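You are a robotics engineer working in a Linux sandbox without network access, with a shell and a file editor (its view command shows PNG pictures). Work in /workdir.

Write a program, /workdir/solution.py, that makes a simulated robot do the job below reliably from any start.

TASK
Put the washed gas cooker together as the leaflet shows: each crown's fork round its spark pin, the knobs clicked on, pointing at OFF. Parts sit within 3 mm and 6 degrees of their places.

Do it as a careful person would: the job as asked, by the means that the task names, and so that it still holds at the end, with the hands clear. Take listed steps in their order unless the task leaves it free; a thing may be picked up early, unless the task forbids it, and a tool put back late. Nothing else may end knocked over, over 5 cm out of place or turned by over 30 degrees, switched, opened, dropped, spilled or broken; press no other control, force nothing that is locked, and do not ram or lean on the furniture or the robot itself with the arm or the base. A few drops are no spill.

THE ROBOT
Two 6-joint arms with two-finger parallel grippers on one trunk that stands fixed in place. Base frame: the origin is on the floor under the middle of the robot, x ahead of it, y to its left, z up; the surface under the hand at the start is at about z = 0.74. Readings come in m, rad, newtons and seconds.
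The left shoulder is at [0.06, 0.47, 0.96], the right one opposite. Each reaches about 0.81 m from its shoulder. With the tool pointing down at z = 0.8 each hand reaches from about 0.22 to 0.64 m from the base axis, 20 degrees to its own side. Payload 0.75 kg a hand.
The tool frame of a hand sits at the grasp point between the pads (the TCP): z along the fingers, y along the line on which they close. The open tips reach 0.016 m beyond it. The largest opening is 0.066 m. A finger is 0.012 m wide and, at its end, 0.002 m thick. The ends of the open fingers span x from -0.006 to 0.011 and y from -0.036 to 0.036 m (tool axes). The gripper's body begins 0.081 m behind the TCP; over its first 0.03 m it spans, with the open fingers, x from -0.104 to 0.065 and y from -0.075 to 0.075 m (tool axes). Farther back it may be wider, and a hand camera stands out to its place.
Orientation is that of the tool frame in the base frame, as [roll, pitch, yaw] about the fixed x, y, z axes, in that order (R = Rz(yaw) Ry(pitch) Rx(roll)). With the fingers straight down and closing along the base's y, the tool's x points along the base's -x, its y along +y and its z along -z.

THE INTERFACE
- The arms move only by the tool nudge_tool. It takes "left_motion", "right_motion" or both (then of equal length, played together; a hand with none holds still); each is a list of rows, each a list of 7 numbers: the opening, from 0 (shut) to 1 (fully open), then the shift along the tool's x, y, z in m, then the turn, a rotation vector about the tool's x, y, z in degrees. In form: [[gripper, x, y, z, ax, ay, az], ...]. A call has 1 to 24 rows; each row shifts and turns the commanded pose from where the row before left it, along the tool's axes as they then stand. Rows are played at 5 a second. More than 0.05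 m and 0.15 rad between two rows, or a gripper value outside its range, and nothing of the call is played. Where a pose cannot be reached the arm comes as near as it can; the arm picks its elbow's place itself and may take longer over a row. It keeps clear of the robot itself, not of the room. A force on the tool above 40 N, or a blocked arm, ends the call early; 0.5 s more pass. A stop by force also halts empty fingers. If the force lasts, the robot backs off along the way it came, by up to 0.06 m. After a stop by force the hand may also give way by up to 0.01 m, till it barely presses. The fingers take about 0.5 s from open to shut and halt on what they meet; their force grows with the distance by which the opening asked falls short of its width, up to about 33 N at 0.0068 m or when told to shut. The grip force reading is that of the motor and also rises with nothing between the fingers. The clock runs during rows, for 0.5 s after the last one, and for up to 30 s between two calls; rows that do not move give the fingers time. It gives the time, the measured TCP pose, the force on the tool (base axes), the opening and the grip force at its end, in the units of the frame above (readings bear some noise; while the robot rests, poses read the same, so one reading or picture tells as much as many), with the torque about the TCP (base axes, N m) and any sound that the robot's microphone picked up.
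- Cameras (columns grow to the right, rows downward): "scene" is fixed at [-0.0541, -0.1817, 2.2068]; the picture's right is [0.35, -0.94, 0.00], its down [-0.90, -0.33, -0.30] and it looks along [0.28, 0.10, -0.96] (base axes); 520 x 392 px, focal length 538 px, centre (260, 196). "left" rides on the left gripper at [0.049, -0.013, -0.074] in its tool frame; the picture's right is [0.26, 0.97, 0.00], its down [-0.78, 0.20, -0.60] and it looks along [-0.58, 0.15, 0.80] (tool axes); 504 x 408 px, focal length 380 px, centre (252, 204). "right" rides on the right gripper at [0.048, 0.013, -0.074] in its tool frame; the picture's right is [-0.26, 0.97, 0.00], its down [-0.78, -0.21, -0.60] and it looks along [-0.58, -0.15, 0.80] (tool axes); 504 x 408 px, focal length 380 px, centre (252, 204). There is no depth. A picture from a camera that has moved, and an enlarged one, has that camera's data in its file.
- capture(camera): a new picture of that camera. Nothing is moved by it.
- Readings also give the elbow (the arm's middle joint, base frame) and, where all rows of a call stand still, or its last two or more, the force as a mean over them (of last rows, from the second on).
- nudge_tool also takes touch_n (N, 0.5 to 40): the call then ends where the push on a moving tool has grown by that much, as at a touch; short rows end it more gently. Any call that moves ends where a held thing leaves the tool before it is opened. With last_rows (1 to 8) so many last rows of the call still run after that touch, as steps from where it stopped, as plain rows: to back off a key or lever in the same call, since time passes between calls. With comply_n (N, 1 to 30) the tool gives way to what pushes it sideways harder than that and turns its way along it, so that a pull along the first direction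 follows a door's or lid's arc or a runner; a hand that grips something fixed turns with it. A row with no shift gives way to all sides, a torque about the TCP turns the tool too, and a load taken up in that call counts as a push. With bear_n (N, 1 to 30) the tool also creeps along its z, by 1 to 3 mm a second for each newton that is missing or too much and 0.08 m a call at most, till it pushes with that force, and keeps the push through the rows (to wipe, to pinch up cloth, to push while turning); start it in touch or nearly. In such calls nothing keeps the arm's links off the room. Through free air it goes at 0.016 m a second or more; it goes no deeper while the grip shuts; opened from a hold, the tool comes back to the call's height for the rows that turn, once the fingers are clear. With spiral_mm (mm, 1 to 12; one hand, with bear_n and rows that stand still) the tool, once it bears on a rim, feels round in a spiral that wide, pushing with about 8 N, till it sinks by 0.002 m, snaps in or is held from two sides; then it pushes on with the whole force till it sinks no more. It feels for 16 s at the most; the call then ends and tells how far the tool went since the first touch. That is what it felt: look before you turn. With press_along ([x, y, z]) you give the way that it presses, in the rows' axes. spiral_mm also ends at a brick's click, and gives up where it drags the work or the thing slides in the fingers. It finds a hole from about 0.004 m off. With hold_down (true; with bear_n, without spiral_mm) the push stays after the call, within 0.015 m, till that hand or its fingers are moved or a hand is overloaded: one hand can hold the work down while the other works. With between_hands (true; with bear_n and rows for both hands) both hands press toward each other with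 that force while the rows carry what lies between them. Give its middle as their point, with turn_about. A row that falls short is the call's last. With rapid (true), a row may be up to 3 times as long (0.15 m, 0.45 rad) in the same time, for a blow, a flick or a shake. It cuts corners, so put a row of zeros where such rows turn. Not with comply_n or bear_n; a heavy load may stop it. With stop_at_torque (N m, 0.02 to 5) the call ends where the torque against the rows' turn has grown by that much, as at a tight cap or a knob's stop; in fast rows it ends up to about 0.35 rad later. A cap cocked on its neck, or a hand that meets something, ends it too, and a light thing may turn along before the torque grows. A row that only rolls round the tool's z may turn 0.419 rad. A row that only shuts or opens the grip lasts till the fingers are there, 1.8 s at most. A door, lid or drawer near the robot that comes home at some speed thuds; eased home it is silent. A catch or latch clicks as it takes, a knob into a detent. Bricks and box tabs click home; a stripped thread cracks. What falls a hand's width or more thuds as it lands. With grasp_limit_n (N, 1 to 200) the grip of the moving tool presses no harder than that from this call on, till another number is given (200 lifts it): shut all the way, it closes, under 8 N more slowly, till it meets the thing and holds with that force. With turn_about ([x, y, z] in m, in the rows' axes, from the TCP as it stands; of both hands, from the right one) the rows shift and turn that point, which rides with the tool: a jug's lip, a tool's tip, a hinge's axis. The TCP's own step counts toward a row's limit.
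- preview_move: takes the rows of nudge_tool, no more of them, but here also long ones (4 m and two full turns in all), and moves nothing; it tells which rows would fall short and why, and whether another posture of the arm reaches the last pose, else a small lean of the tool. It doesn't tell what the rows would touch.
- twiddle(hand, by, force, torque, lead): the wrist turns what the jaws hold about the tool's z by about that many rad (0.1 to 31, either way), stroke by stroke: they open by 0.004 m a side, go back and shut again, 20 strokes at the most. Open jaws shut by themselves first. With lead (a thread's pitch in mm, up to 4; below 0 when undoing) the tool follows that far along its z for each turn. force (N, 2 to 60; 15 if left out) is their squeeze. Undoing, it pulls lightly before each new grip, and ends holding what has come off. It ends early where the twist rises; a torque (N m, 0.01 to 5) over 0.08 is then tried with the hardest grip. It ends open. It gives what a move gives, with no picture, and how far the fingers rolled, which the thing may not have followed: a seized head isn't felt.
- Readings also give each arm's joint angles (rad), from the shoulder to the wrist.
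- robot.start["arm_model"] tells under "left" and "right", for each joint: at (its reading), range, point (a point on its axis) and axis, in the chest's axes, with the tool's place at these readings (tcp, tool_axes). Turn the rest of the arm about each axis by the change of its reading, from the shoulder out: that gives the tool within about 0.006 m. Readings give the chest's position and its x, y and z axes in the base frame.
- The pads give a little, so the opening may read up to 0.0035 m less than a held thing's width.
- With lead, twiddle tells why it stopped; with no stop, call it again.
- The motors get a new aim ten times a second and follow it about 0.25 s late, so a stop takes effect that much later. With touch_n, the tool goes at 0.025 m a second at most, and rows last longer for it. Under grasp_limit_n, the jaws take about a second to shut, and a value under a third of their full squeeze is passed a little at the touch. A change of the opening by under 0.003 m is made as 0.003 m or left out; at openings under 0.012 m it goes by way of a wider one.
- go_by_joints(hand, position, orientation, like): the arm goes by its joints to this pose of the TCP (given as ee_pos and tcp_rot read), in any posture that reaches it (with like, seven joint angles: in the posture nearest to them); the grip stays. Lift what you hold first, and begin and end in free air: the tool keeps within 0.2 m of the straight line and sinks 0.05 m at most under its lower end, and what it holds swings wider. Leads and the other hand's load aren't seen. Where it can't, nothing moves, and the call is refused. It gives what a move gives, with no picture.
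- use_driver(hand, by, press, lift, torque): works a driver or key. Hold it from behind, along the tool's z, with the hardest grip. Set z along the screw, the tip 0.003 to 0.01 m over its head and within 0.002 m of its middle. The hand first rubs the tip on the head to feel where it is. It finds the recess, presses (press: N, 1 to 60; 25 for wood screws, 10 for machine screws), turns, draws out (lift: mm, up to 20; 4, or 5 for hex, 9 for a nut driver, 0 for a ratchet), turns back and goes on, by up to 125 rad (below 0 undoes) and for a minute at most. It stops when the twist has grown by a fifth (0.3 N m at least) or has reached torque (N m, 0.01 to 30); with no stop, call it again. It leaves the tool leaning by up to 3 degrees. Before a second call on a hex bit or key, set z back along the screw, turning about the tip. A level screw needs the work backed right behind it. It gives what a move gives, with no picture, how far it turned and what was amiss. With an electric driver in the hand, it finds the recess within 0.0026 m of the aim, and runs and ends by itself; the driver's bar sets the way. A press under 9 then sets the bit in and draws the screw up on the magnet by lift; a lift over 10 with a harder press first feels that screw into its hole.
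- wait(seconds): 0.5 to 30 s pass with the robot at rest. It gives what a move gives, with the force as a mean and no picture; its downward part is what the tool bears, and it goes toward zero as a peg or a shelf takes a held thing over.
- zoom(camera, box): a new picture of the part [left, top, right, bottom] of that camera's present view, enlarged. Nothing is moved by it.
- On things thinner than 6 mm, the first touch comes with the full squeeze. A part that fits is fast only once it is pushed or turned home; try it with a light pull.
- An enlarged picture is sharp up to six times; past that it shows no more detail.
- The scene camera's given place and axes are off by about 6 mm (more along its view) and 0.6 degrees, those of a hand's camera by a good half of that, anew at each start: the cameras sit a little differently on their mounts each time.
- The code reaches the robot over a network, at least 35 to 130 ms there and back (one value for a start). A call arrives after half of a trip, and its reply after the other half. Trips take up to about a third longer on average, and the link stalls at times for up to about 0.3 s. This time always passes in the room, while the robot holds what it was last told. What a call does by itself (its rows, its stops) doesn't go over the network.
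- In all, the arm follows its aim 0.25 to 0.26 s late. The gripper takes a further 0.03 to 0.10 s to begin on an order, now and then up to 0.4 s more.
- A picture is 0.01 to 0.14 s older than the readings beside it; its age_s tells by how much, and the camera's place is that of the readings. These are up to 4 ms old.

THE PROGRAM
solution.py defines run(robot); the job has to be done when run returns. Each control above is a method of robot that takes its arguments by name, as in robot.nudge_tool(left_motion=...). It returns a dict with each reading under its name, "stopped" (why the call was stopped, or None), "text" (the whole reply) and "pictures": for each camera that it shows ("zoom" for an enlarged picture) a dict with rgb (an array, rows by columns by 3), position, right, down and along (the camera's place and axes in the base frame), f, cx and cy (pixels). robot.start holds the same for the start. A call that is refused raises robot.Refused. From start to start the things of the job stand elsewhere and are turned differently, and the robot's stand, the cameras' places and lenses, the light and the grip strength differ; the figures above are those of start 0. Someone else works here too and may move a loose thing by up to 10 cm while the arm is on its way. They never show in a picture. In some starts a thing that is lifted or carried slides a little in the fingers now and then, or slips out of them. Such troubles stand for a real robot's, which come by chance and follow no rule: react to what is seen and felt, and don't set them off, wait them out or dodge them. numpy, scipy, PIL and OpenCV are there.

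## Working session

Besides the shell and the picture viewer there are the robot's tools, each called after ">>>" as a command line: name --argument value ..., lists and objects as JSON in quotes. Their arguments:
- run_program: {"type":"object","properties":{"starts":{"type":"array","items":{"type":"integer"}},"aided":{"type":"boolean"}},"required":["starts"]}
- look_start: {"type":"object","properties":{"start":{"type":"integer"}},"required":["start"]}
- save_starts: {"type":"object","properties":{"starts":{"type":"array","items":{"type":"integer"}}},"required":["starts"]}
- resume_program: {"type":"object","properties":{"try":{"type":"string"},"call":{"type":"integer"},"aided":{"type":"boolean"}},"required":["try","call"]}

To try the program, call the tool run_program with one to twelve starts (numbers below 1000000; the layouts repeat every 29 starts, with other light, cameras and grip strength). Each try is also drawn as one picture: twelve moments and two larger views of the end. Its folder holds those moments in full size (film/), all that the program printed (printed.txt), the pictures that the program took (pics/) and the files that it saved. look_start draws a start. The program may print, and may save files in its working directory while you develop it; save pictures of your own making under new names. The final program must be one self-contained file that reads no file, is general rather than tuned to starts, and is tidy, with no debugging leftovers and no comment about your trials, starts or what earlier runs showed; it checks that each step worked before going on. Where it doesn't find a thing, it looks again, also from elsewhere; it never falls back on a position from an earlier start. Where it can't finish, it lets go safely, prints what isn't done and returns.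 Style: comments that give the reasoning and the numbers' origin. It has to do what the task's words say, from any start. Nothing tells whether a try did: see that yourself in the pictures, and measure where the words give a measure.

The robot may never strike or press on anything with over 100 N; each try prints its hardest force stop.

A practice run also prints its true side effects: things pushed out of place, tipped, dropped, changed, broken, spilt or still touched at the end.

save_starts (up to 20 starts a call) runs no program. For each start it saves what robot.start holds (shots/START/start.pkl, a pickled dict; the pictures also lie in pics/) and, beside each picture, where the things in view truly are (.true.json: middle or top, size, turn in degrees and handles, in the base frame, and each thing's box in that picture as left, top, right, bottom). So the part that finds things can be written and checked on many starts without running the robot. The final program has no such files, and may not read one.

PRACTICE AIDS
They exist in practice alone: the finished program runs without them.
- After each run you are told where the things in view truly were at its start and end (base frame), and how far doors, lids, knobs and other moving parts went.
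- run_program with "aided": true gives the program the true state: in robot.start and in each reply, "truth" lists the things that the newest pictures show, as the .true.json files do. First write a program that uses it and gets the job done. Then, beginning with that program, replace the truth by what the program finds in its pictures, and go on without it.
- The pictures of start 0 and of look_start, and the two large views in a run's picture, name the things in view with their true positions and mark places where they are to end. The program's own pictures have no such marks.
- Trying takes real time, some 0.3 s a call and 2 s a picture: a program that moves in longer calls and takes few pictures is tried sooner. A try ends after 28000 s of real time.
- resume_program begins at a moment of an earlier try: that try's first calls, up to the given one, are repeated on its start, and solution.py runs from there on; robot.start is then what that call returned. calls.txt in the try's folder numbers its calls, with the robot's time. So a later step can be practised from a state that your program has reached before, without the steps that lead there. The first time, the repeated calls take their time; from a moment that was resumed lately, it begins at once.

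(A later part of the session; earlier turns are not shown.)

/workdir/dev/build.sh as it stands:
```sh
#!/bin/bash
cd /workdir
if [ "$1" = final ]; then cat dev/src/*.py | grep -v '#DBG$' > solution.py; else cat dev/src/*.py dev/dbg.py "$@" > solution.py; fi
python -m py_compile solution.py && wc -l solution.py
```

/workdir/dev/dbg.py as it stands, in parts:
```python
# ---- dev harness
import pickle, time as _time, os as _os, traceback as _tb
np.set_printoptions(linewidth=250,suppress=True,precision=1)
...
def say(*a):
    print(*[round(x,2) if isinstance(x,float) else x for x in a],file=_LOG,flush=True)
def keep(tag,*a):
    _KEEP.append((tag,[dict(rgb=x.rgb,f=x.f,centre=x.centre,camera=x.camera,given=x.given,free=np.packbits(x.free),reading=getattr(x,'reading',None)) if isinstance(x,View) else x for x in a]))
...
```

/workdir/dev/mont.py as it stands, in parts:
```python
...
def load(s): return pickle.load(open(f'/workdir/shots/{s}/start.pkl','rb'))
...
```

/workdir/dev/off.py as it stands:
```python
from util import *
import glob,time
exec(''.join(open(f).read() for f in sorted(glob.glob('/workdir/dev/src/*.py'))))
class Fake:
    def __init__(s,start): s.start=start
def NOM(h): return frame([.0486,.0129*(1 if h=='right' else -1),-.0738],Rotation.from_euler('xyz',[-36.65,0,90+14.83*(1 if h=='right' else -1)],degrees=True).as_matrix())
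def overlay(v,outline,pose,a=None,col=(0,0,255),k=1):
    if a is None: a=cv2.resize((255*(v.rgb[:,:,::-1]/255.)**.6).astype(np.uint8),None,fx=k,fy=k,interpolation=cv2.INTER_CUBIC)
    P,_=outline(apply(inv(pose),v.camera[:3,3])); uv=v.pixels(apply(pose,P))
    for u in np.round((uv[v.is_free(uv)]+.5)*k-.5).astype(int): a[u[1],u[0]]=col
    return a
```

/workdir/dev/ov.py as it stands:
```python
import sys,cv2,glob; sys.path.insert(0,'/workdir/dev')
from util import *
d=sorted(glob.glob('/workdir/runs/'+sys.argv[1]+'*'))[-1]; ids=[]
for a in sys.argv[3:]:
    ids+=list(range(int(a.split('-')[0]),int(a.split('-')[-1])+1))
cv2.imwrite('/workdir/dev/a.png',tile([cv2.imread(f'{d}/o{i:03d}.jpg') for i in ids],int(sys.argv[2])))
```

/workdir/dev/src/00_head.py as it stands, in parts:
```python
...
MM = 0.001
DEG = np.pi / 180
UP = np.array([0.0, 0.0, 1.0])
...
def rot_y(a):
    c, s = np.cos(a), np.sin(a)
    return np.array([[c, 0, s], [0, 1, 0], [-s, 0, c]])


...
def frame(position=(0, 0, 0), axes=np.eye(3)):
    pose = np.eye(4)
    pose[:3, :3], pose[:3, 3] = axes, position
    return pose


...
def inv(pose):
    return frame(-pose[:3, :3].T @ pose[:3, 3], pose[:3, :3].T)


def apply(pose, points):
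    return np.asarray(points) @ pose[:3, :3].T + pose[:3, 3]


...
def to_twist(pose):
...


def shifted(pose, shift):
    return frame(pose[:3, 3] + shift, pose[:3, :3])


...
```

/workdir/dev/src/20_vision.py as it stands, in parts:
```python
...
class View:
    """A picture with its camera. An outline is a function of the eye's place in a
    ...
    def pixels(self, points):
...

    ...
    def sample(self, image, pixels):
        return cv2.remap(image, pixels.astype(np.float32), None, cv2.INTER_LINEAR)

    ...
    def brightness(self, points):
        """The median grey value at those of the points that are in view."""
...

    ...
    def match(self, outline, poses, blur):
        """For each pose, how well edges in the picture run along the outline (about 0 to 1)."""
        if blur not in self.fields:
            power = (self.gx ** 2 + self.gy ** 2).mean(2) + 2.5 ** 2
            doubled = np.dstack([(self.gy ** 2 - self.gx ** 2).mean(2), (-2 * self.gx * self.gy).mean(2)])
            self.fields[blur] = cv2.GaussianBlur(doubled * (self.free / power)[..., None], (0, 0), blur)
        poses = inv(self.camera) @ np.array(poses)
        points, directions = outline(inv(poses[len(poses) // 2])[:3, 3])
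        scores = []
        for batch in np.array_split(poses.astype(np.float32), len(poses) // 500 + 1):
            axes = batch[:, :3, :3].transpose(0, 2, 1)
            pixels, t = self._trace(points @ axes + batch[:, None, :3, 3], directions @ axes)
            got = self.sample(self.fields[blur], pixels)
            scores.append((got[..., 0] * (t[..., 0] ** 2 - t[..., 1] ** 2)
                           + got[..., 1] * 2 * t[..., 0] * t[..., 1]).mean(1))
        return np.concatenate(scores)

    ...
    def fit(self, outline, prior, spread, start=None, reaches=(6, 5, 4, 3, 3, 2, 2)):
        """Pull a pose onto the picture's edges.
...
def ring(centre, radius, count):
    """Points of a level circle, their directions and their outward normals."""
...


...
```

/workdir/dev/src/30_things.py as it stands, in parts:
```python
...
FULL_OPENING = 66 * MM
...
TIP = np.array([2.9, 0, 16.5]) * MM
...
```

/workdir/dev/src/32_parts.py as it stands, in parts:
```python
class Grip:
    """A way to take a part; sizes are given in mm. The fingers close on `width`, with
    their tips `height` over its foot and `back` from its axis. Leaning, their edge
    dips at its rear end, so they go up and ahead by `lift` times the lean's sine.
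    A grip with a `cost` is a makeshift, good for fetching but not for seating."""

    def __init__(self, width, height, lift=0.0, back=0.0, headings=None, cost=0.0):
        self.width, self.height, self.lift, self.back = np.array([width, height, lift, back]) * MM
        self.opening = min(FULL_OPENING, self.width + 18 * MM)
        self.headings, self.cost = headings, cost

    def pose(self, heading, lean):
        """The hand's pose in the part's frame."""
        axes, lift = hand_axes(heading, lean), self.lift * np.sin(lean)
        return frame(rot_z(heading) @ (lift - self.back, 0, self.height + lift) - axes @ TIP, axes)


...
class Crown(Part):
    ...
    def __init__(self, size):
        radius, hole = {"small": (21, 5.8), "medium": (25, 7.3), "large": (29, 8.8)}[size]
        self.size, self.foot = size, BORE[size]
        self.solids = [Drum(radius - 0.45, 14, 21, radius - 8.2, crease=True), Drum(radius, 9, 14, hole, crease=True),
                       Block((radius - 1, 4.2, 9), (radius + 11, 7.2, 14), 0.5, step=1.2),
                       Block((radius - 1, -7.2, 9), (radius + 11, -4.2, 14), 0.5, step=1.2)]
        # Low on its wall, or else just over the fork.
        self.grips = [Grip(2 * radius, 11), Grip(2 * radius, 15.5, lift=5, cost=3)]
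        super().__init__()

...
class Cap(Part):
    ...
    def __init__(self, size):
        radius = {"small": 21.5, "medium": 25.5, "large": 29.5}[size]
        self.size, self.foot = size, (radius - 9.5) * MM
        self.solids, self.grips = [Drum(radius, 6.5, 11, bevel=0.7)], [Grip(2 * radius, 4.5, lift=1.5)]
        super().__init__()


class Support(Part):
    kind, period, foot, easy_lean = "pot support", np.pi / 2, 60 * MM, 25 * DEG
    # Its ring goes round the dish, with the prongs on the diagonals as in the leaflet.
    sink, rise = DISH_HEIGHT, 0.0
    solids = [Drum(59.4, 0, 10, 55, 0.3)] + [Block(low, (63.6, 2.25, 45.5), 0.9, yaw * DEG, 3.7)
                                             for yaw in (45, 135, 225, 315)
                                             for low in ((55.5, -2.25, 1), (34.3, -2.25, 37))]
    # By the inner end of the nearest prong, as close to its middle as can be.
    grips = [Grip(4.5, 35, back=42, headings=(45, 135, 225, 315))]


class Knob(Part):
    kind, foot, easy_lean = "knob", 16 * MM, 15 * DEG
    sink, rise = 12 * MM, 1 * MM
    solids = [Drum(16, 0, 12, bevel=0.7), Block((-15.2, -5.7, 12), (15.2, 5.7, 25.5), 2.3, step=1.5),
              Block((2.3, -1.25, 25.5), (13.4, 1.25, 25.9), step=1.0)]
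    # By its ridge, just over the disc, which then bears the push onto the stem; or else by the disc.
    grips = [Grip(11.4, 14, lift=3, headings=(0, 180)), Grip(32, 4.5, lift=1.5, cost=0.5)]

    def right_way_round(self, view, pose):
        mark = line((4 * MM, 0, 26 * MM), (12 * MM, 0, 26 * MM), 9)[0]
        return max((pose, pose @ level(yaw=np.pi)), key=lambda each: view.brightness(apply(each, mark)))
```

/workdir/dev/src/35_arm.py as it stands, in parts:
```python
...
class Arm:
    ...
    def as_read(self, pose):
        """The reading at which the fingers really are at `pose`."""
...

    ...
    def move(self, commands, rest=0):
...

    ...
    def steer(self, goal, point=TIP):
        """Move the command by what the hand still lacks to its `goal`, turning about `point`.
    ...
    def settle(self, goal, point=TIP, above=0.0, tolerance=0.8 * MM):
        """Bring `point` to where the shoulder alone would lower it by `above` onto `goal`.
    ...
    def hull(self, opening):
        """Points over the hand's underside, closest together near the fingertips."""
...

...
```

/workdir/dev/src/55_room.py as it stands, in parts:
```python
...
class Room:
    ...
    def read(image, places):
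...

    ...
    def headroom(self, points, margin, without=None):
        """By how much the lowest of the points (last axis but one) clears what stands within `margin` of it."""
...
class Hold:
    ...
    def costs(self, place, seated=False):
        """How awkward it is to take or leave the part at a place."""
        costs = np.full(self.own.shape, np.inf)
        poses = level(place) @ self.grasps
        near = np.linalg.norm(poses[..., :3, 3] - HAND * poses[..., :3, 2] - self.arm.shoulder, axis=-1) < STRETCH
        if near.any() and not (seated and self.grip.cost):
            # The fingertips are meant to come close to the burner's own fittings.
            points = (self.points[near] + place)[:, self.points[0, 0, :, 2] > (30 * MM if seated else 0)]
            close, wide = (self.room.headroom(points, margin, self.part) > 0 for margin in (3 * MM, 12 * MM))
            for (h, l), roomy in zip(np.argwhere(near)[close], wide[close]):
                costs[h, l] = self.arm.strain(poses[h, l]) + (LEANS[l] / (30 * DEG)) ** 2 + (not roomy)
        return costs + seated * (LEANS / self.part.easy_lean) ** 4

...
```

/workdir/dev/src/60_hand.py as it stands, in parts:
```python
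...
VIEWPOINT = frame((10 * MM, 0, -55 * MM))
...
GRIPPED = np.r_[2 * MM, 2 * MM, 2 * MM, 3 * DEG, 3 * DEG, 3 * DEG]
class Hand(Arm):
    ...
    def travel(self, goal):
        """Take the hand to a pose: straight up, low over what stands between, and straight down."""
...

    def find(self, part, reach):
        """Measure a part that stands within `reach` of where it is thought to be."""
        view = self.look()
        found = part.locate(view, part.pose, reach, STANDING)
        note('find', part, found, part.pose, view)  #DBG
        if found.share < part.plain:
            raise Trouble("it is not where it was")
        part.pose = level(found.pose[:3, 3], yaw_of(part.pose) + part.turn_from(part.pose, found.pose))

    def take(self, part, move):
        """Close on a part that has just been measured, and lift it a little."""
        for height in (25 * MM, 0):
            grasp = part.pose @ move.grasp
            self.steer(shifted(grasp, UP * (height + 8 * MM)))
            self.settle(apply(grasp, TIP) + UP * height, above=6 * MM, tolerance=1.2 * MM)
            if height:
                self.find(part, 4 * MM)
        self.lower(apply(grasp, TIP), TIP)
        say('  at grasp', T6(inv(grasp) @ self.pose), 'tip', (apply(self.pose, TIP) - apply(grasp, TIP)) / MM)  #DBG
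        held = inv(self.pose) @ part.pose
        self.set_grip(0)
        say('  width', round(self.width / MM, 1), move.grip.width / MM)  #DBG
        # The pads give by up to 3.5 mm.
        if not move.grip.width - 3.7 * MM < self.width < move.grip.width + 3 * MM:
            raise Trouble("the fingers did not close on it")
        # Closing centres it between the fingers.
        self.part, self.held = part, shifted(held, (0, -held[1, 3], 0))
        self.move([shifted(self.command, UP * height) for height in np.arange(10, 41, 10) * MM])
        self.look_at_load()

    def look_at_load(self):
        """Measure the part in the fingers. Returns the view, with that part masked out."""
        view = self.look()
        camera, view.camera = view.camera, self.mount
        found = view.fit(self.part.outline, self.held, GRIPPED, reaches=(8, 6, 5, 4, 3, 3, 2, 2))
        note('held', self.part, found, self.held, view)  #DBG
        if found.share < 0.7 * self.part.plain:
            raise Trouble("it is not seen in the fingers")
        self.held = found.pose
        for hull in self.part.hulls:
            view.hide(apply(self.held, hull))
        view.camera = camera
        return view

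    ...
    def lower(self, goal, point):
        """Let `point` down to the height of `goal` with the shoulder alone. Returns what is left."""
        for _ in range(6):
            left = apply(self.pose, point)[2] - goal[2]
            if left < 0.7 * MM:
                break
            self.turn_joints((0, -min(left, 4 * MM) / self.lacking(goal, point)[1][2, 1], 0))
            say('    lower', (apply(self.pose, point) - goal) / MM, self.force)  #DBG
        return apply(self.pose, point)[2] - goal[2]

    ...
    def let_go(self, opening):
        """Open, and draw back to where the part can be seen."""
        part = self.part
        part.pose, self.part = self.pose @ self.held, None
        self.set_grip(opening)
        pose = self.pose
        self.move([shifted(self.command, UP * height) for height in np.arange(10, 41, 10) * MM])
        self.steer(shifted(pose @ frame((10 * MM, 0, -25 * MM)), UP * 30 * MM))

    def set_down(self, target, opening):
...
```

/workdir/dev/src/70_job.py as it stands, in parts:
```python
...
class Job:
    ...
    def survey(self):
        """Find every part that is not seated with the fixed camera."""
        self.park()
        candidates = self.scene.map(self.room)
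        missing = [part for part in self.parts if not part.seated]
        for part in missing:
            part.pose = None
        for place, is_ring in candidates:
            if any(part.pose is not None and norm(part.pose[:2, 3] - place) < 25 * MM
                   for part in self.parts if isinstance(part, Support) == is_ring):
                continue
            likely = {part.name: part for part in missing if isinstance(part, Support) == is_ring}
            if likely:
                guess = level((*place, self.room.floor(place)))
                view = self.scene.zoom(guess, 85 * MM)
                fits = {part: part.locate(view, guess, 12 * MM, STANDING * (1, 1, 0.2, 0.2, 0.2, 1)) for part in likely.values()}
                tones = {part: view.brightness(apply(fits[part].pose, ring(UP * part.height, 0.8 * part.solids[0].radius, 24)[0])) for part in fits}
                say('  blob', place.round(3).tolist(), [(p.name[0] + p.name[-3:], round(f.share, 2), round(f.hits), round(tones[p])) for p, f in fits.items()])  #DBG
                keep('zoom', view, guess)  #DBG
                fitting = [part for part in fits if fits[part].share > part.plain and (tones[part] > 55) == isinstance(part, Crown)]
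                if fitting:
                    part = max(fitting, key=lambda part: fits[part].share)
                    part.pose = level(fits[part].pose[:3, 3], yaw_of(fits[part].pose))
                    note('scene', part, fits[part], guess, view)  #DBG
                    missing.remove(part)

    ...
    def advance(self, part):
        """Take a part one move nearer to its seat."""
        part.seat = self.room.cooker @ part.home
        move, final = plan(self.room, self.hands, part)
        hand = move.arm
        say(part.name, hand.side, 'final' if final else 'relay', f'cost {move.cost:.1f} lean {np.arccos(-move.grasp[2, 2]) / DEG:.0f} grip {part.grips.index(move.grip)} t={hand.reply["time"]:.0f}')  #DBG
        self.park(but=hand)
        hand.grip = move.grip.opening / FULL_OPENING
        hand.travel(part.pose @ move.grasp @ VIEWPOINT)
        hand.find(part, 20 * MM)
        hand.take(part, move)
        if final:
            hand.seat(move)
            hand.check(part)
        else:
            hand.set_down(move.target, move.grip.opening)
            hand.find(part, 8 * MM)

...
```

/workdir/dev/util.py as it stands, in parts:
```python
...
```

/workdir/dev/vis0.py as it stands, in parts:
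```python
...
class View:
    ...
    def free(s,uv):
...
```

View /workdir/dev/a.png

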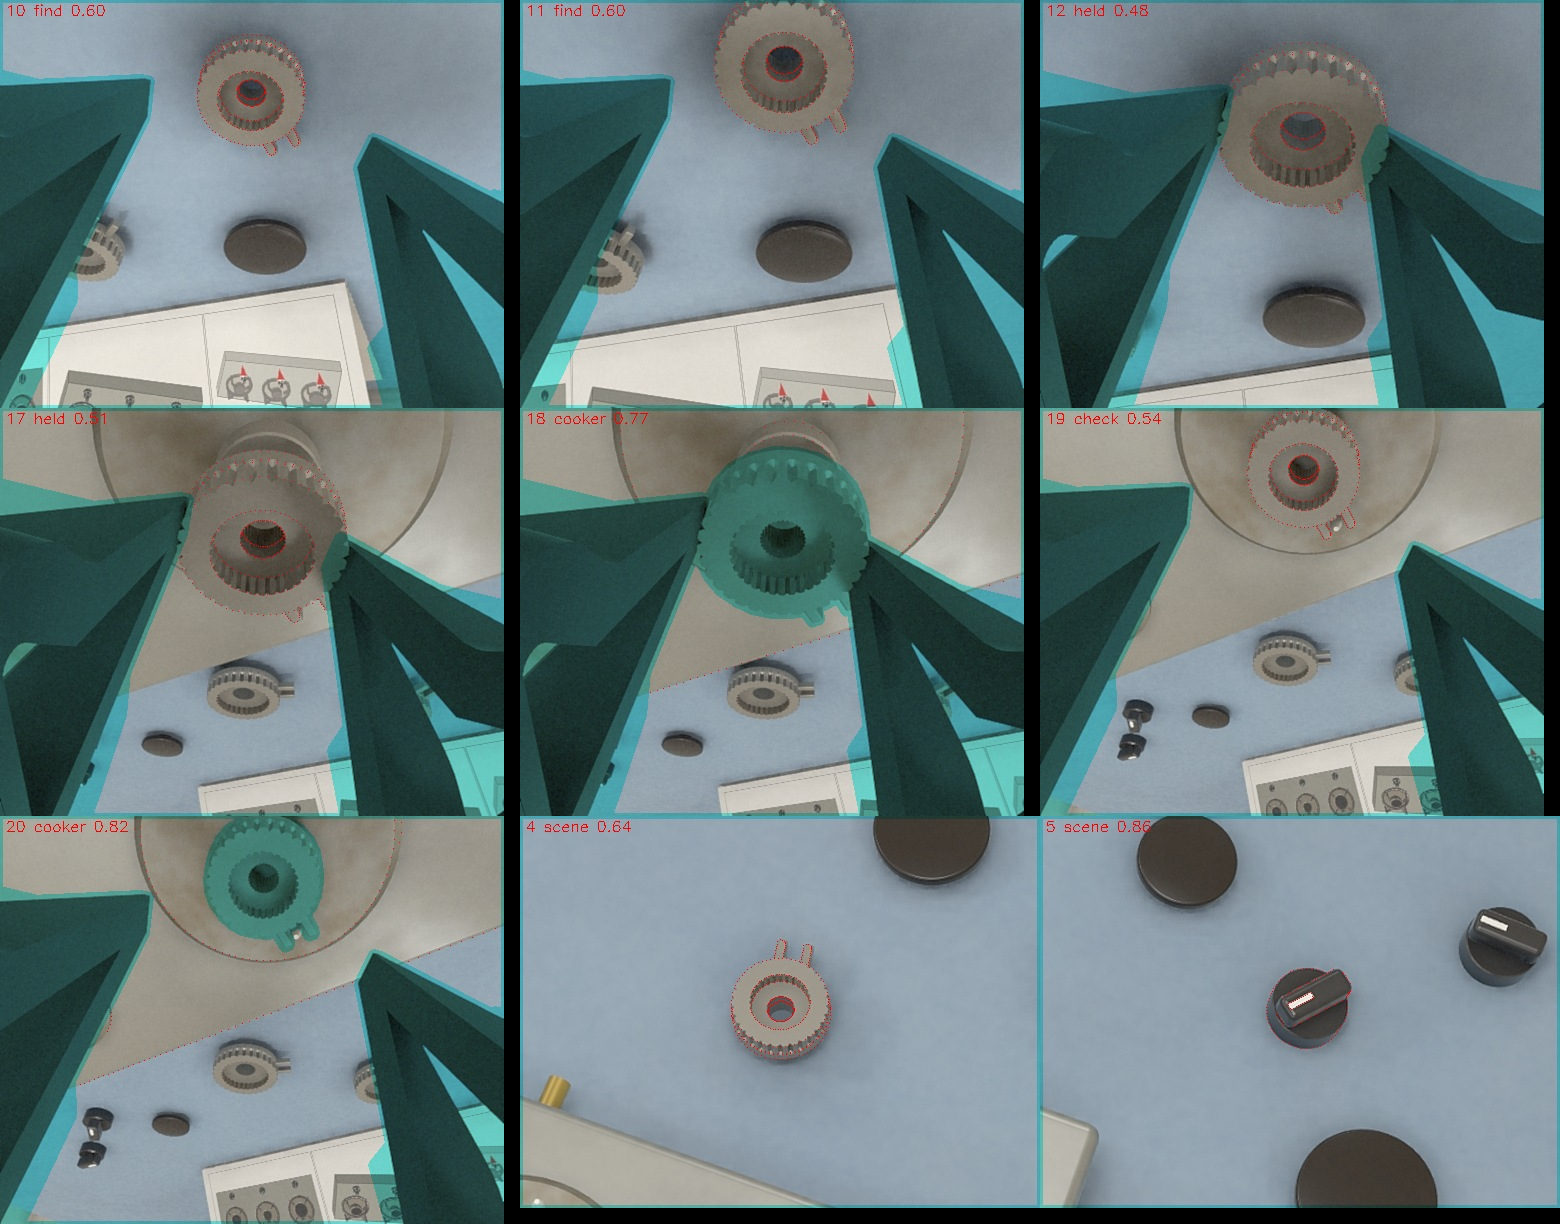

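```bash
cd /workdir; python - <<'EOF'
def sub(p,a,b):
    p='dev/src/'+p; s=open(p).read(); assert s.count(a)==1,(p,a,s.count(a)); open(p,'w').write(s.replace(a,b))
sub('20_vision.py',"        scores = []\n","        if not len(points):\n            return np.zeros(len(poses))\n        scores = []\n")
sub('20_vision.py',"        return cv2.remap(image, pixels.astype(np.float32), None, cv2.INTER_LINEAR)","        if not pixels.size:\n            return np.zeros(pixels.shape[:2] + image.shape[2:])\n        return cv2.remap(image, pixels.astype(np.float32), None, cv2.INTER_LINEAR)")
sub('20_vision.py',"        if not len(points):\n            return np.zeros(len(poses))\n","        if not len(points):\n            return np.zeros(len(poses))\n")
sub('60_hand.py','''        for height in (25 * MM, 0):
            grasp = part.pose @ move.grasp
            self.steer(shifted(grasp, UP * (height + 8 * MM)))
            self.settle(apply(grasp, TIP) + UP * height, above=6 * MM, tolerance=1.2 * MM)
            if height:
                self.find(part, 4 * MM)
''','''        grasp = part.pose @ move.grasp
        for height in (35 * MM, 20 * MM):
            self.steer(shifted(grasp, UP * height))
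        self.settle(apply(grasp, TIP), above=12 * MM, tolerance=1.2 * MM)
''')
sub('60_hand.py','''    def find(self, part, reach):''','''    def go_to_view(self, grasp):
        pose = grasp @ VIEWPOINT
        short = 15 * MM - self.room.headroom(apply(pose, self.hull(self.grip * FULL_OPENING)), 12 * MM)
        self.travel(shifted(pose, UP * max(0, short)))

    def find(self, part, reach):''')
sub('60_hand.py','''        pose = self.pose
        self.move([shifted(self.command, UP * height) for height in np.arange(10, 41, 10) * MM])
        self.steer(shifted(pose @ frame((10 * MM, 0, -25 * MM)), UP * 30 * MM))
''','''        grasp = self.pose
        self.rise()
        self.go_to_view(grasp)
''')
sub('60_hand.py','''        self.move([shifted(self.command, UP * height) for height in np.arange(10, 41, 10) * MM])
        self.look_at_load()
''','''        self.rise()
        self.look_at_load()

    def rise(self):
        """Go up 4 cm from where the hand really is; a push leaves the command well below that."""
        self.move([self.as_read(shifted(self.pose, UP * height)) for height in np.arange(0, 41, 10) * MM])
''')
sub('60_hand.py',"for _ in range(6):","for _ in range(8):")
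sub('70_job.py',"hand.travel(part.pose @ move.grasp @ VIEWPOINT)","hand.go_to_view(part.pose @ move.grasp)")
sub('70_job.py',"tones = {part: view.brightness(apply(fits[part].pose, ring(UP * part.height, 0.8 * part.solids[0].radius, 24)[0])) for part in fits}","tones = {part: view.brightness(apply(fits[part].pose, ring(UP * part.solids[0].high, part.solids[0].radius - 2.5 * MM, 24)[0])) for part in fits}")
EOF
sed -i 's/print(\*\[round(x,2) if isinstance(x,float) else x for x in a\],file=_LOG,flush=True)/print(_re.sub(r"np.float64\\((.*?)\\)",r"\\1"," ".join(str(round(x,2) if isinstance(x,float) else x) for x in a)),file=_LOG,flush=True)/; s/^import pickle, /import re as _re, pickle, /' dev/dbg.py; dev/build.sh
```

```text
1442 solution.py
```

>>> run_program --starts '[0]' --aided true

```text
start 0: the program ran to its end; ended at 121 s after 61 calls; force stops 0; side effects: gs crown small is still touched; picture: runs/014_start0/film.png
truly, at the start (base frame, m): table-top gas cooker middle [0.358, 0.0, 0.781], turned -90.0 degrees; large flame crown middle [0.544, -0.109, 0.75], turned -22.0 degrees; large flame cap middle [0.485, -0.363, 0.746], turned 89.0 degrees; round pot support middle [0.346, 0.387, 0.763], turned 28.0 degrees; small flame crown middle [0.551, 0.121, 0.75], turned -80.0 degrees; small flame cap middle [0.601, -0.247, 0.746], turned -162.0 degrees; round pot support middle [0.531, 0.388, 0.763], turned -135.0 degrees; medium flame crown middle [0.611, -0.009, 0.75], turned 31.0 degrees; medium flame cap middle [0.651, 0.092, 0.746], turned -85.0 degrees; round pot support middle [0.319, -0.402, 0.763], turned 3.0 degrees; gas knob middle [0.612, -0.384, 0.753], turned -3.0 degrees; gas knob middle [0.415, -0.566, 0.753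], turned 19.0 degrees; gas knob middle [0.556, -0.315, 0.753], turned 49.0 degrees
truly, at the end (base frame, m): table-top gas cooker middle [0.358, 0.0, 0.781], turned -90.0 degrees; large flame crown middle [0.544, -0.109, 0.75], turned -22.0 degrees; large flame cap middle [0.485, -0.363, 0.746], turned 89.0 degrees; round pot support middle [0.346, 0.387, 0.763], turned 28.0 degrees; small flame crown middle [0.379, -0.003, 0.842], turned -89.0 degrees; small flame cap middle [0.601, -0.247, 0.746], turned -162.0 degrees; round pot support middle [0.531, 0.388, 0.763], turned -135.0 degrees; medium flame crown middle [0.611, -0.009, 0.75], turned 31.0 degrees; medium flame cap middle [0.651, 0.092, 0.746], turned -85.0 degrees; round pot support middle [0.319, -0.402, 0.763], turned 3.0 degrees; gas knob middle [0.612, -0.384, 0.753], turned -3.0 degrees; gas knob middle [0.415, -0.566, 0.753], turned 19.0 degrees; gas knob middle [0.556, -0.315, 0.753], turned 49.0 degrees; leaflet middle [0.808, -0.074, 0.873], turned -88.0 degrees
un(Spy(robot))
         ~~~~^^^^^^^^^^^^
  File "solution.py", line 1408, in run
    Job(robot).run()
    ~~~~~~~~~~~~~~^^
  File "solution.py", line 1403, in run
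    self.advance(part)
    ~~~~~~~~~~~~^^^^^^
  File "solution.py", line 1388, in advance
    hand.seat(move)
    ~~~~~~~~~^^^^^^
  File "solution.py", line 1237, in seat
    target = self.sight_cooker(self.look_at_load(), part) @ home
                               ~~~~~~~~~~~~~~~~~^^
  File "solution.py", line 1184, in look_at_load
    raise Trouble("it is not seen in the fingers")
<run_path>.Trouble: it is not seen in the fingers
```

```bash
cd /workdir; cat > dev/lg.sh <<'EOF'
#!/bin/bash
# lg.sh RUN [from-pattern]
d=$(ls -d /workdir/runs/$1* | tail -1)
sed -n "/${2:-final cost\|relay cost}/,\$p" $d/log.txt | cut -c1-${3:-260}
EOF
chmod +x dev/lg.sh; dev/lg.sh 014 | head -24; python dev/ov.py 014 3 13-19
```

```text
small crown left final cost 0.3 lean 10 grip 0 t=38
  [13/c47] find small crown share 0.61 hits 246 [ 0.1 -2.  -0.2  0.  -0.2 -3. ]
    lower [ 4.1 -2.   9.6] [-15.9  10.8   2.2]
    lower [ 4.2 -1.9  9.1] [ 3.2 -1.9  3.9]
    lower [ 1.3 -0.2  0.8] [-15.4   9.5   2.2]
    lower [ 1.8 -0.4  0.7] [ 2.6 -1.6  3.3]
    lower [ 1.9 -0.5  0.3] [ 3.5 -2.8  2.8]
  at grasp [-2.2  0.7  0.   0.1  1.1  0.3] tip [ 1.9 -0.5  0.3]
  width 40.6 42.0
  [14/c59] held small crown share 0.49 hits 170 [-0.8  0.8  1.4 -0.4  0.2 -0.1]
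  [15/c61] held small crown share 0.23 hits 80 [ 1.3 -0.9  1.5 -3.8 -6.4  0.9]
Traceback (most recent call last):
  File "solution.py", line 1438, in run
    try: _run(Spy(robot))
         ~~~~^^^^^^^^^^^^
  File "solution.py", line 1408, in run
    Job(robot).run()
    ~~~~~~~~~~~~~~^^
  File "solution.py", line 1403, in run
    self.advance(part)
    ~~~~~~~~~~~~^^^^^^
  File "solution.py", line 1388, in advance
    hand.seat(move)
[ WARN:0@0.025] global loadsave.cpp:275 findDecoder imread_('/workdir/runs/014_start0/o017.jpg'): can't open/read file: check file path/integrity
[ WARN:0@0.025] global loadsave.cpp:275 findDecoder imread_('/workdir/runs/014_start0/o018.jpg'): can't open/read file: check file path/integrity
[ WARN:0@0.025] global loadsave.cpp:275 findDecoder imread_('/workdir/runs/014_start0/o019.jpg'): can't open/read file: check file path/integrity
Traceback (most recent call last):
  File "/workdir/dev/ov.py", line 6, in <module>
    cv2.imwrite('/workdir/dev/a.png',tile([cv2.imread(f'{d}/o{i:03d}.jpg') for i in ids],int(sys.argv[2])))
                                     ~~~~^^^^^^^^^^^^^^^^^^^^^^^^^^^^^^^^^^^^^^^^^^^^^^^^^^^^^^^^^^^^^^^^^
  File "/workdir/dev/util.py", line 5, in tile
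    ims=[i if i.ndim==3 else cv2.cvtColor(i,cv2.COLOR_GRAY2BGR) for i in ims]
              ^^^^^^
AttributeError: 'NoneType' object has no attribute 'ndim'
```

View /workdir/dev/a.png

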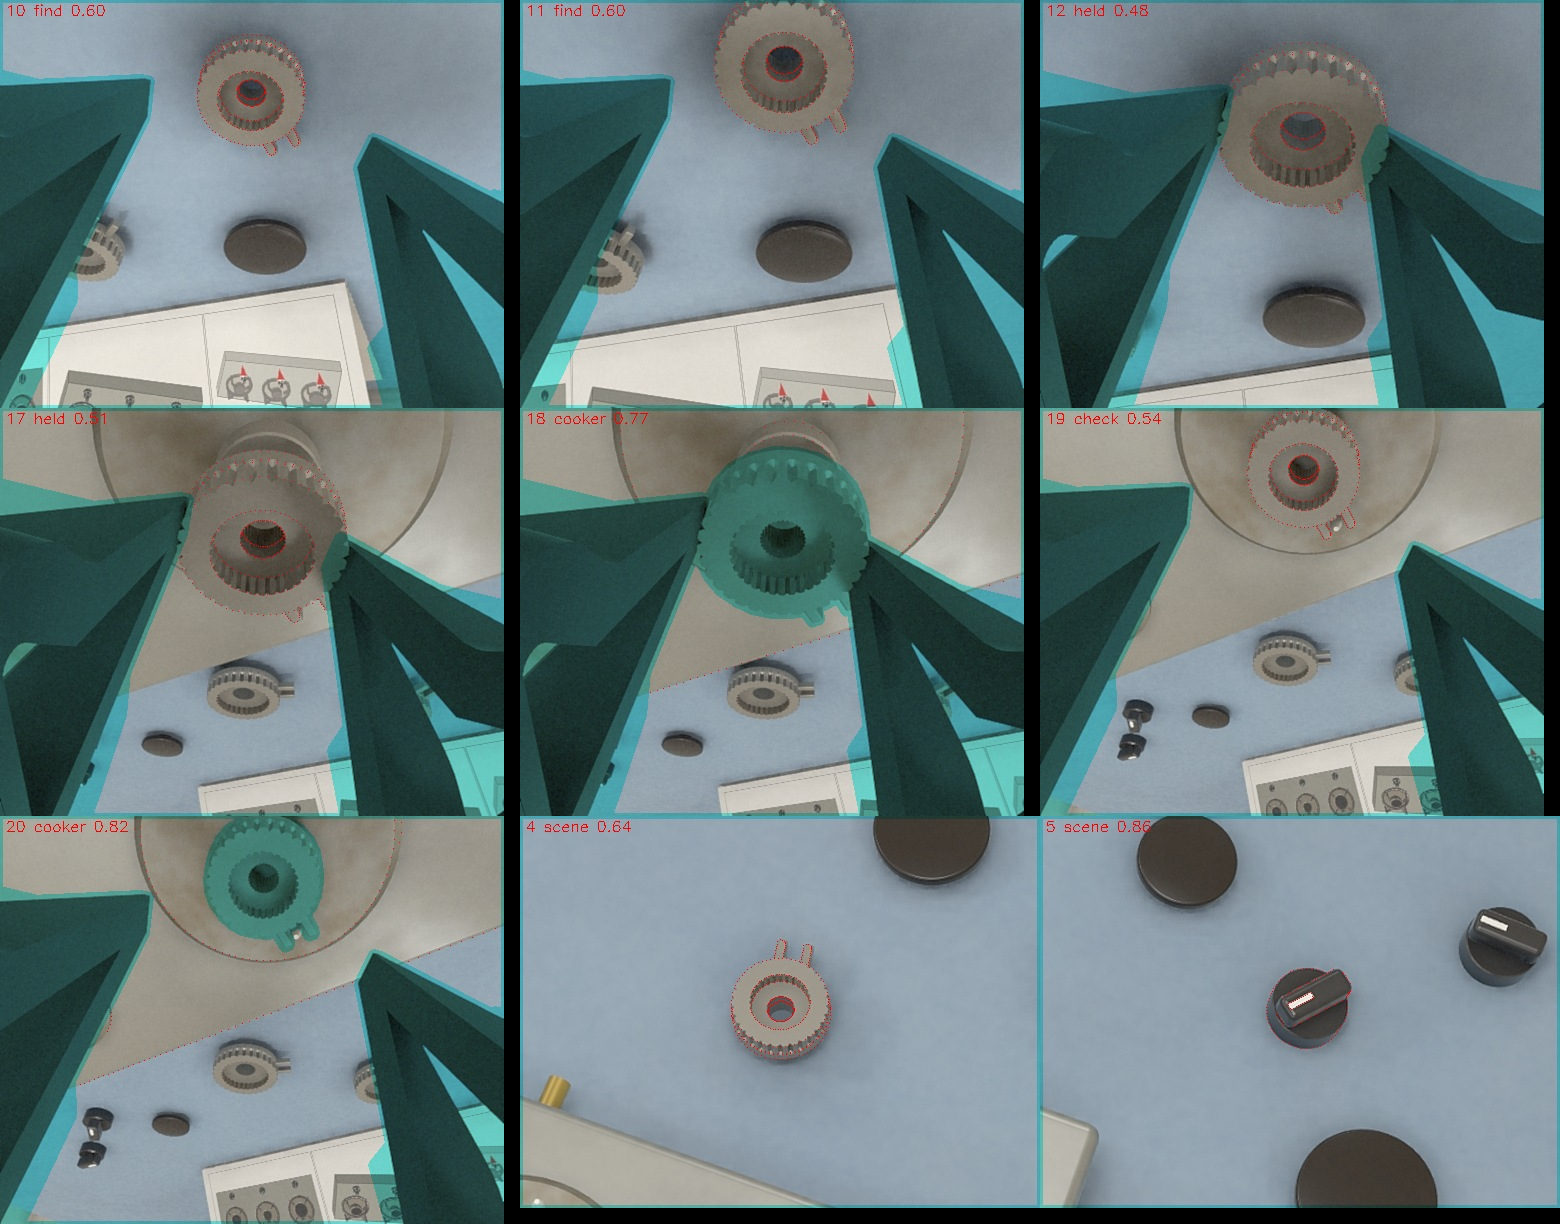

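```bash
cd /workdir; python dev/ov.py 014 2 14-15
```

```text
(no output)
```

View /workdir/dev/a.png

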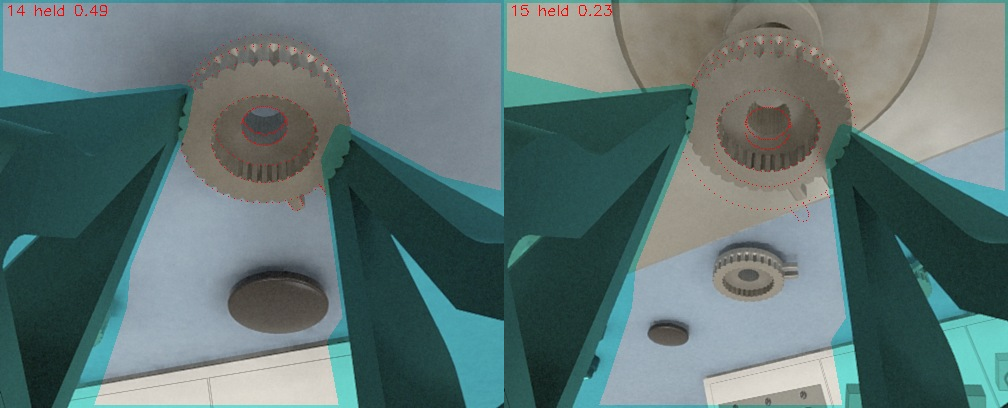

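```bash
cd /workdir; cat >> dev/off.py <<'EOF'
def T6(p): return (to_twist(p)*[1e3,1e3,1e3,57.3,57.3,57.3]).round(1)
def mkview(d):
    g=d['given']; v=View(dict(rgb=d['rgb'],f=d['f'],cx=d['centre'][0]+.5,cy=d['centre'][1]+.5,right=g[:3,0],down=g[:3,1],along=g[:3,2],position=g[:3,3]))
    v.camera=d['camera']; v.free=np.unpackbits(d['free'])[:v.free.size].reshape(v.free.shape).copy(); v.reading=d['reading']; return v
def mk(n):
    w=n.split(); return {'crown':lambda:Crown(w[0]),'cap':lambda:Cap(w[0]),'knob':Knob,'support':Support}[w[-1]]()
def kept(run):
    K=pickle.load(open(sorted(glob.glob(f'/workdir/runs/{run}*'))[-1]+'/keep.pkl','rb'))
    return {a[0]:(tag,*a[1:]) for tag,a in K if isinstance(a[0],int)},K
EOF
sed -i "s/^exec(.*/exec(''.join(l for f in sorted(glob.glob('\/workdir\/dev\/src\/*.py')) for l in open(f) if not l.rstrip().endswith('#DBG')))/" dev/off.py
cat > dev/t20.py <<'EOF'
from off import *
N,K=kept('014'); tag,name,pose,prior,d,tr=N[15]; v=mkview(d); p=mk(name); t=time.time()
G=[frame(TIP+(x,0,z),rot_y(a))@frame(-TIP)@prior for a in np.arange(-24,25,4)*DEG for x in np.arange(-8,8.1,1)*MM for z in np.arange(-8,8.1,2)*MM]
s=v.match(p.outline,G,2.0); print(time.time()-t)
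for k in np.argsort(-s)[:8]:
    f=v.fit(p.outline,G[k],GRIPPED); print(s[k],T6(G[k]@inv(prior))[4],T6(inv(prior)@f.pose),round(f.share,2))
for x in (N[14][5],tr): print([(t['centre'],t['tilt'],t['yaw']) for t in x if t['name']=='small flame crown'])
EOF
python dev/t20.py
```

```text
0.12116003036499023
0.1555829313171131 0.0 [ 0.2  0.2 -4.6  1.1 -0.3 -1. ] 0.44
0.15043367531055596 -4.0 [ 0.3  0.1 -4.7  0.9 -0.5 -0.9] 0.43
0.14725770367917945 0.0 [ 0.2  0.2 -4.7  1.1 -0.4 -1. ] 0.44
0.14232708193906055 -4.0 [ 0.2  0.2 -4.7  1.  -0.4 -0.9] 0.43
0.1388769615311197 4.0 [ 0.1  0.2 -4.6  1.2 -0.2 -1. ] 0.43
0.13101721707337863 4.0 [ 0.2  0.2 -4.6  1.2 -0.3 -1. ] 0.44
0.1279277413539656 8.0 [ 0.1  0.3 -4.5  1.3 -0.1 -1.1] 0.43
0.1250399982347085 -8.0 [ 0.3  0.1 -4.8  0.8 -0.6 -0.9] 0.43
[([0.545, 0.128, 0.766], 3, -81.0)]
[([0.379, -0.003, 0.842], 2, -89.0)]
```

```bash
cd /workdir; cat > dev/ed.py <<'EOF'
def sub(p,a,b,n=1):
    p='/workdir/dev/src/'+[f for f in __import__('os').listdir('/workdir/dev/src') if f.startswith(p)][0]; s=open(p).read(); assert s.count(a)==n,(p,a,s.count(a)); open(p,'w').write(s.replace(a,b))
def between(p,a,b,new):
    p='/workdir/dev/src/'+[f for f in __import__('os').listdir('/workdir/dev/src') if f.startswith(p)][0]; s=open(p).read(); assert s.count(a)==1,(p,a,s.count(a)); i=s.index(a); j=s.index(b,i+len(a)) if b else len(s); open(p,'w').write(s[:i]+new+s[j:])
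EOF
cd dev; python - <<'EOF'
from ed import *
sub('60','''        found = view.fit(self.part.outline, self.held, GRIPPED, reaches=(8, 6, 5, 4, 3, 3, 2, 2))
''','''        # It may have slid or swung between the pads.
        guesses = [frame(TIP + (x, 0, z), rot_y(swing)) @ frame(-TIP) @ self.held for swing in np.arange(-24, 25, 4) * DEG
                   for x in np.arange(-8, 8.1) * MM for z in np.arange(-10, 10.1, 2) * MM]
        best = np.argsort(-view.match(self.part.outline, guesses, 2.0))[:3]
        found = max((view.fit(self.part.outline, start, GRIPPED) for start in (self.held, *(guesses[k] for k in best))),
                    key=lambda fit: fit.hits)
''')
sub('32','''    A grip with a `cost` is a makeshift, good for fetching but not for seating."""

    def __init__(self, width, height, lift=0.0, back=0.0, headings=None, cost=0.0):''','''    A grip with a `cost` is the less sure one; a `makeshift` is good for fetching but not for seating."""

    def __init__(self, width, height, lift=0.0, back=0.0, headings=None, cost=0.0, makeshift=False):''')
sub('32',"self.headings, self.cost = headings, cost","self.headings, self.cost, self.makeshift = headings, cost, makeshift")
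sub('32','''        # Low on its wall, or else just over the fork.
        self.grips = [Grip(2 * radius, 11), Grip(2 * radius, 15.5, lift=5, cost=3)]''','''        # Along its whole wall, which leaves room to slide; or else higher up, at worst just over the fork.
        self.grips = [Grip(2 * radius, 6, lift=3), Grip(2 * radius, 11, cost=1),
                      Grip(2 * radius, 15.5, lift=5, cost=4, makeshift=True)]''')
sub('32',"Grip(2 * radius, 4.5, lift=1.5)]","Grip(2 * radius, 3.5, lift=2.5)]")
sub('32',"Grip(32, 4.5, lift=1.5, cost=0.5)","Grip(32, 3.5, lift=2.5, cost=0.5, makeshift=True)")
sub('32',"Grip(4.5, 35, back=42","Grip(4.5, 32, back=42")
sub('55',"seated and self.grip.cost","seated and self.grip.makeshift")
EOF
cd ..; dev/build.sh
```

```text
1448 solution.py
```

>>> run_program --starts '[3]' --aided true

```text
start 3: the program ran to its end; ended at 461 s after 414 calls; force stops 0; side effects: gs cap large is still touched; picture: runs/015_start3/film.png
truly, at the start (base frame, m): table-top gas cooker middle [0.392, 0.108, 0.781], turned -90.0 degrees; large flame crown middle [0.591, 0.053, 0.75], turned -73.0 degrees; large flame cap middle [0.613, -0.086, 0.746], turned -177.0 degrees; round pot support middle [0.365, 0.467, 0.763], turned 176.0 degrees; small flame crown middle [0.582, 0.348, 0.75], turned 63.0 degrees; small flame cap middle [0.638, 0.17, 0.746], turned -71.0 degrees; round pot support middle [0.56, 0.509, 0.763], turned 132.0 degrees; medium flame crown middle [0.645, 0.249, 0.75], turned 115.0 degrees; medium flame cap middle [0.562, 0.163, 0.746], turned -105.0 degrees; round pot support middle [0.346, -0.352, 0.763], turned -12.0 degrees; gas knob middle [0.462, -0.224, 0.753], turned 86.0 degrees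; gas knob middle [0.385, -0.212, 0.753], turned -45.0 degrees; gas knob middle [0.59, -0.211, 0.753], turned -145.0 degrees
truly, at the end (base frame, m): table-top gas cooker middle [0.392, 0.108, 0.781], turned -90.0 degrees; large flame crown middle [0.409, 0.274, 0.815], turned -90.0 degrees; large flame cap middle [0.607, -0.09, 0.748], turned -177.0 degrees; round pot support middle [0.365, 0.467, 0.763], turned 176.0 degrees; small flame crown middle [0.41, 0.108, 0.815], turned -89.0 degrees; small flame cap middle [0.404, 0.107, 0.826], turned -90.0 degrees; round pot support middle [0.56, 0.509, 0.763], turned 132.0 degrees; medium flame crown middle [0.411, -0.057, 0.815], turned -89.0 degrees; medium flame cap middle [0.405, -0.057, 0.826], turned -135.0 degrees; round pot support middle [0.346, -0.352, 0.763], turned -12.0 degrees; gas knob middle [0.462, -0.224, 0.753], turned 86.0 degrees; gas knob middle [0.59, -0.211, 0.753], turned -145.0 degrees; leaflet middle [0.814, 0.154, 0.873], turned -89.0 degrees
t)
    ~~~~~~~~~~~~^^^^^^
  File "solution.py", line 1392, in advance
    hand.take(part, move)
    ~~~~~~~~~^^^^^^^^^^^^
  File "solution.py", line 1171, in take
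    self.rise()
    ~~~~~~~~~^^
  File "solution.py", line 1176, in rise
    self.move([self.as_read(shifted(self.pose, UP * height)) for height in np.arange(0, 41, 10) * MM])
    ~~~~~~~~~^^^^^^^^^^^^^^^^^^^^^^^^^^^^^^^^^^^^^^^^^^^^^^^^^^^^^^^^^^^^^^^^^^^^^^^^^^^^^^^^^^^^^^^^^
  File "solution.py", line 687, in move
    raise Trouble(f"the {self.side} arm stopped: {stopped}")
<run_path>.Trouble: the right arm stopped: it fell short
```

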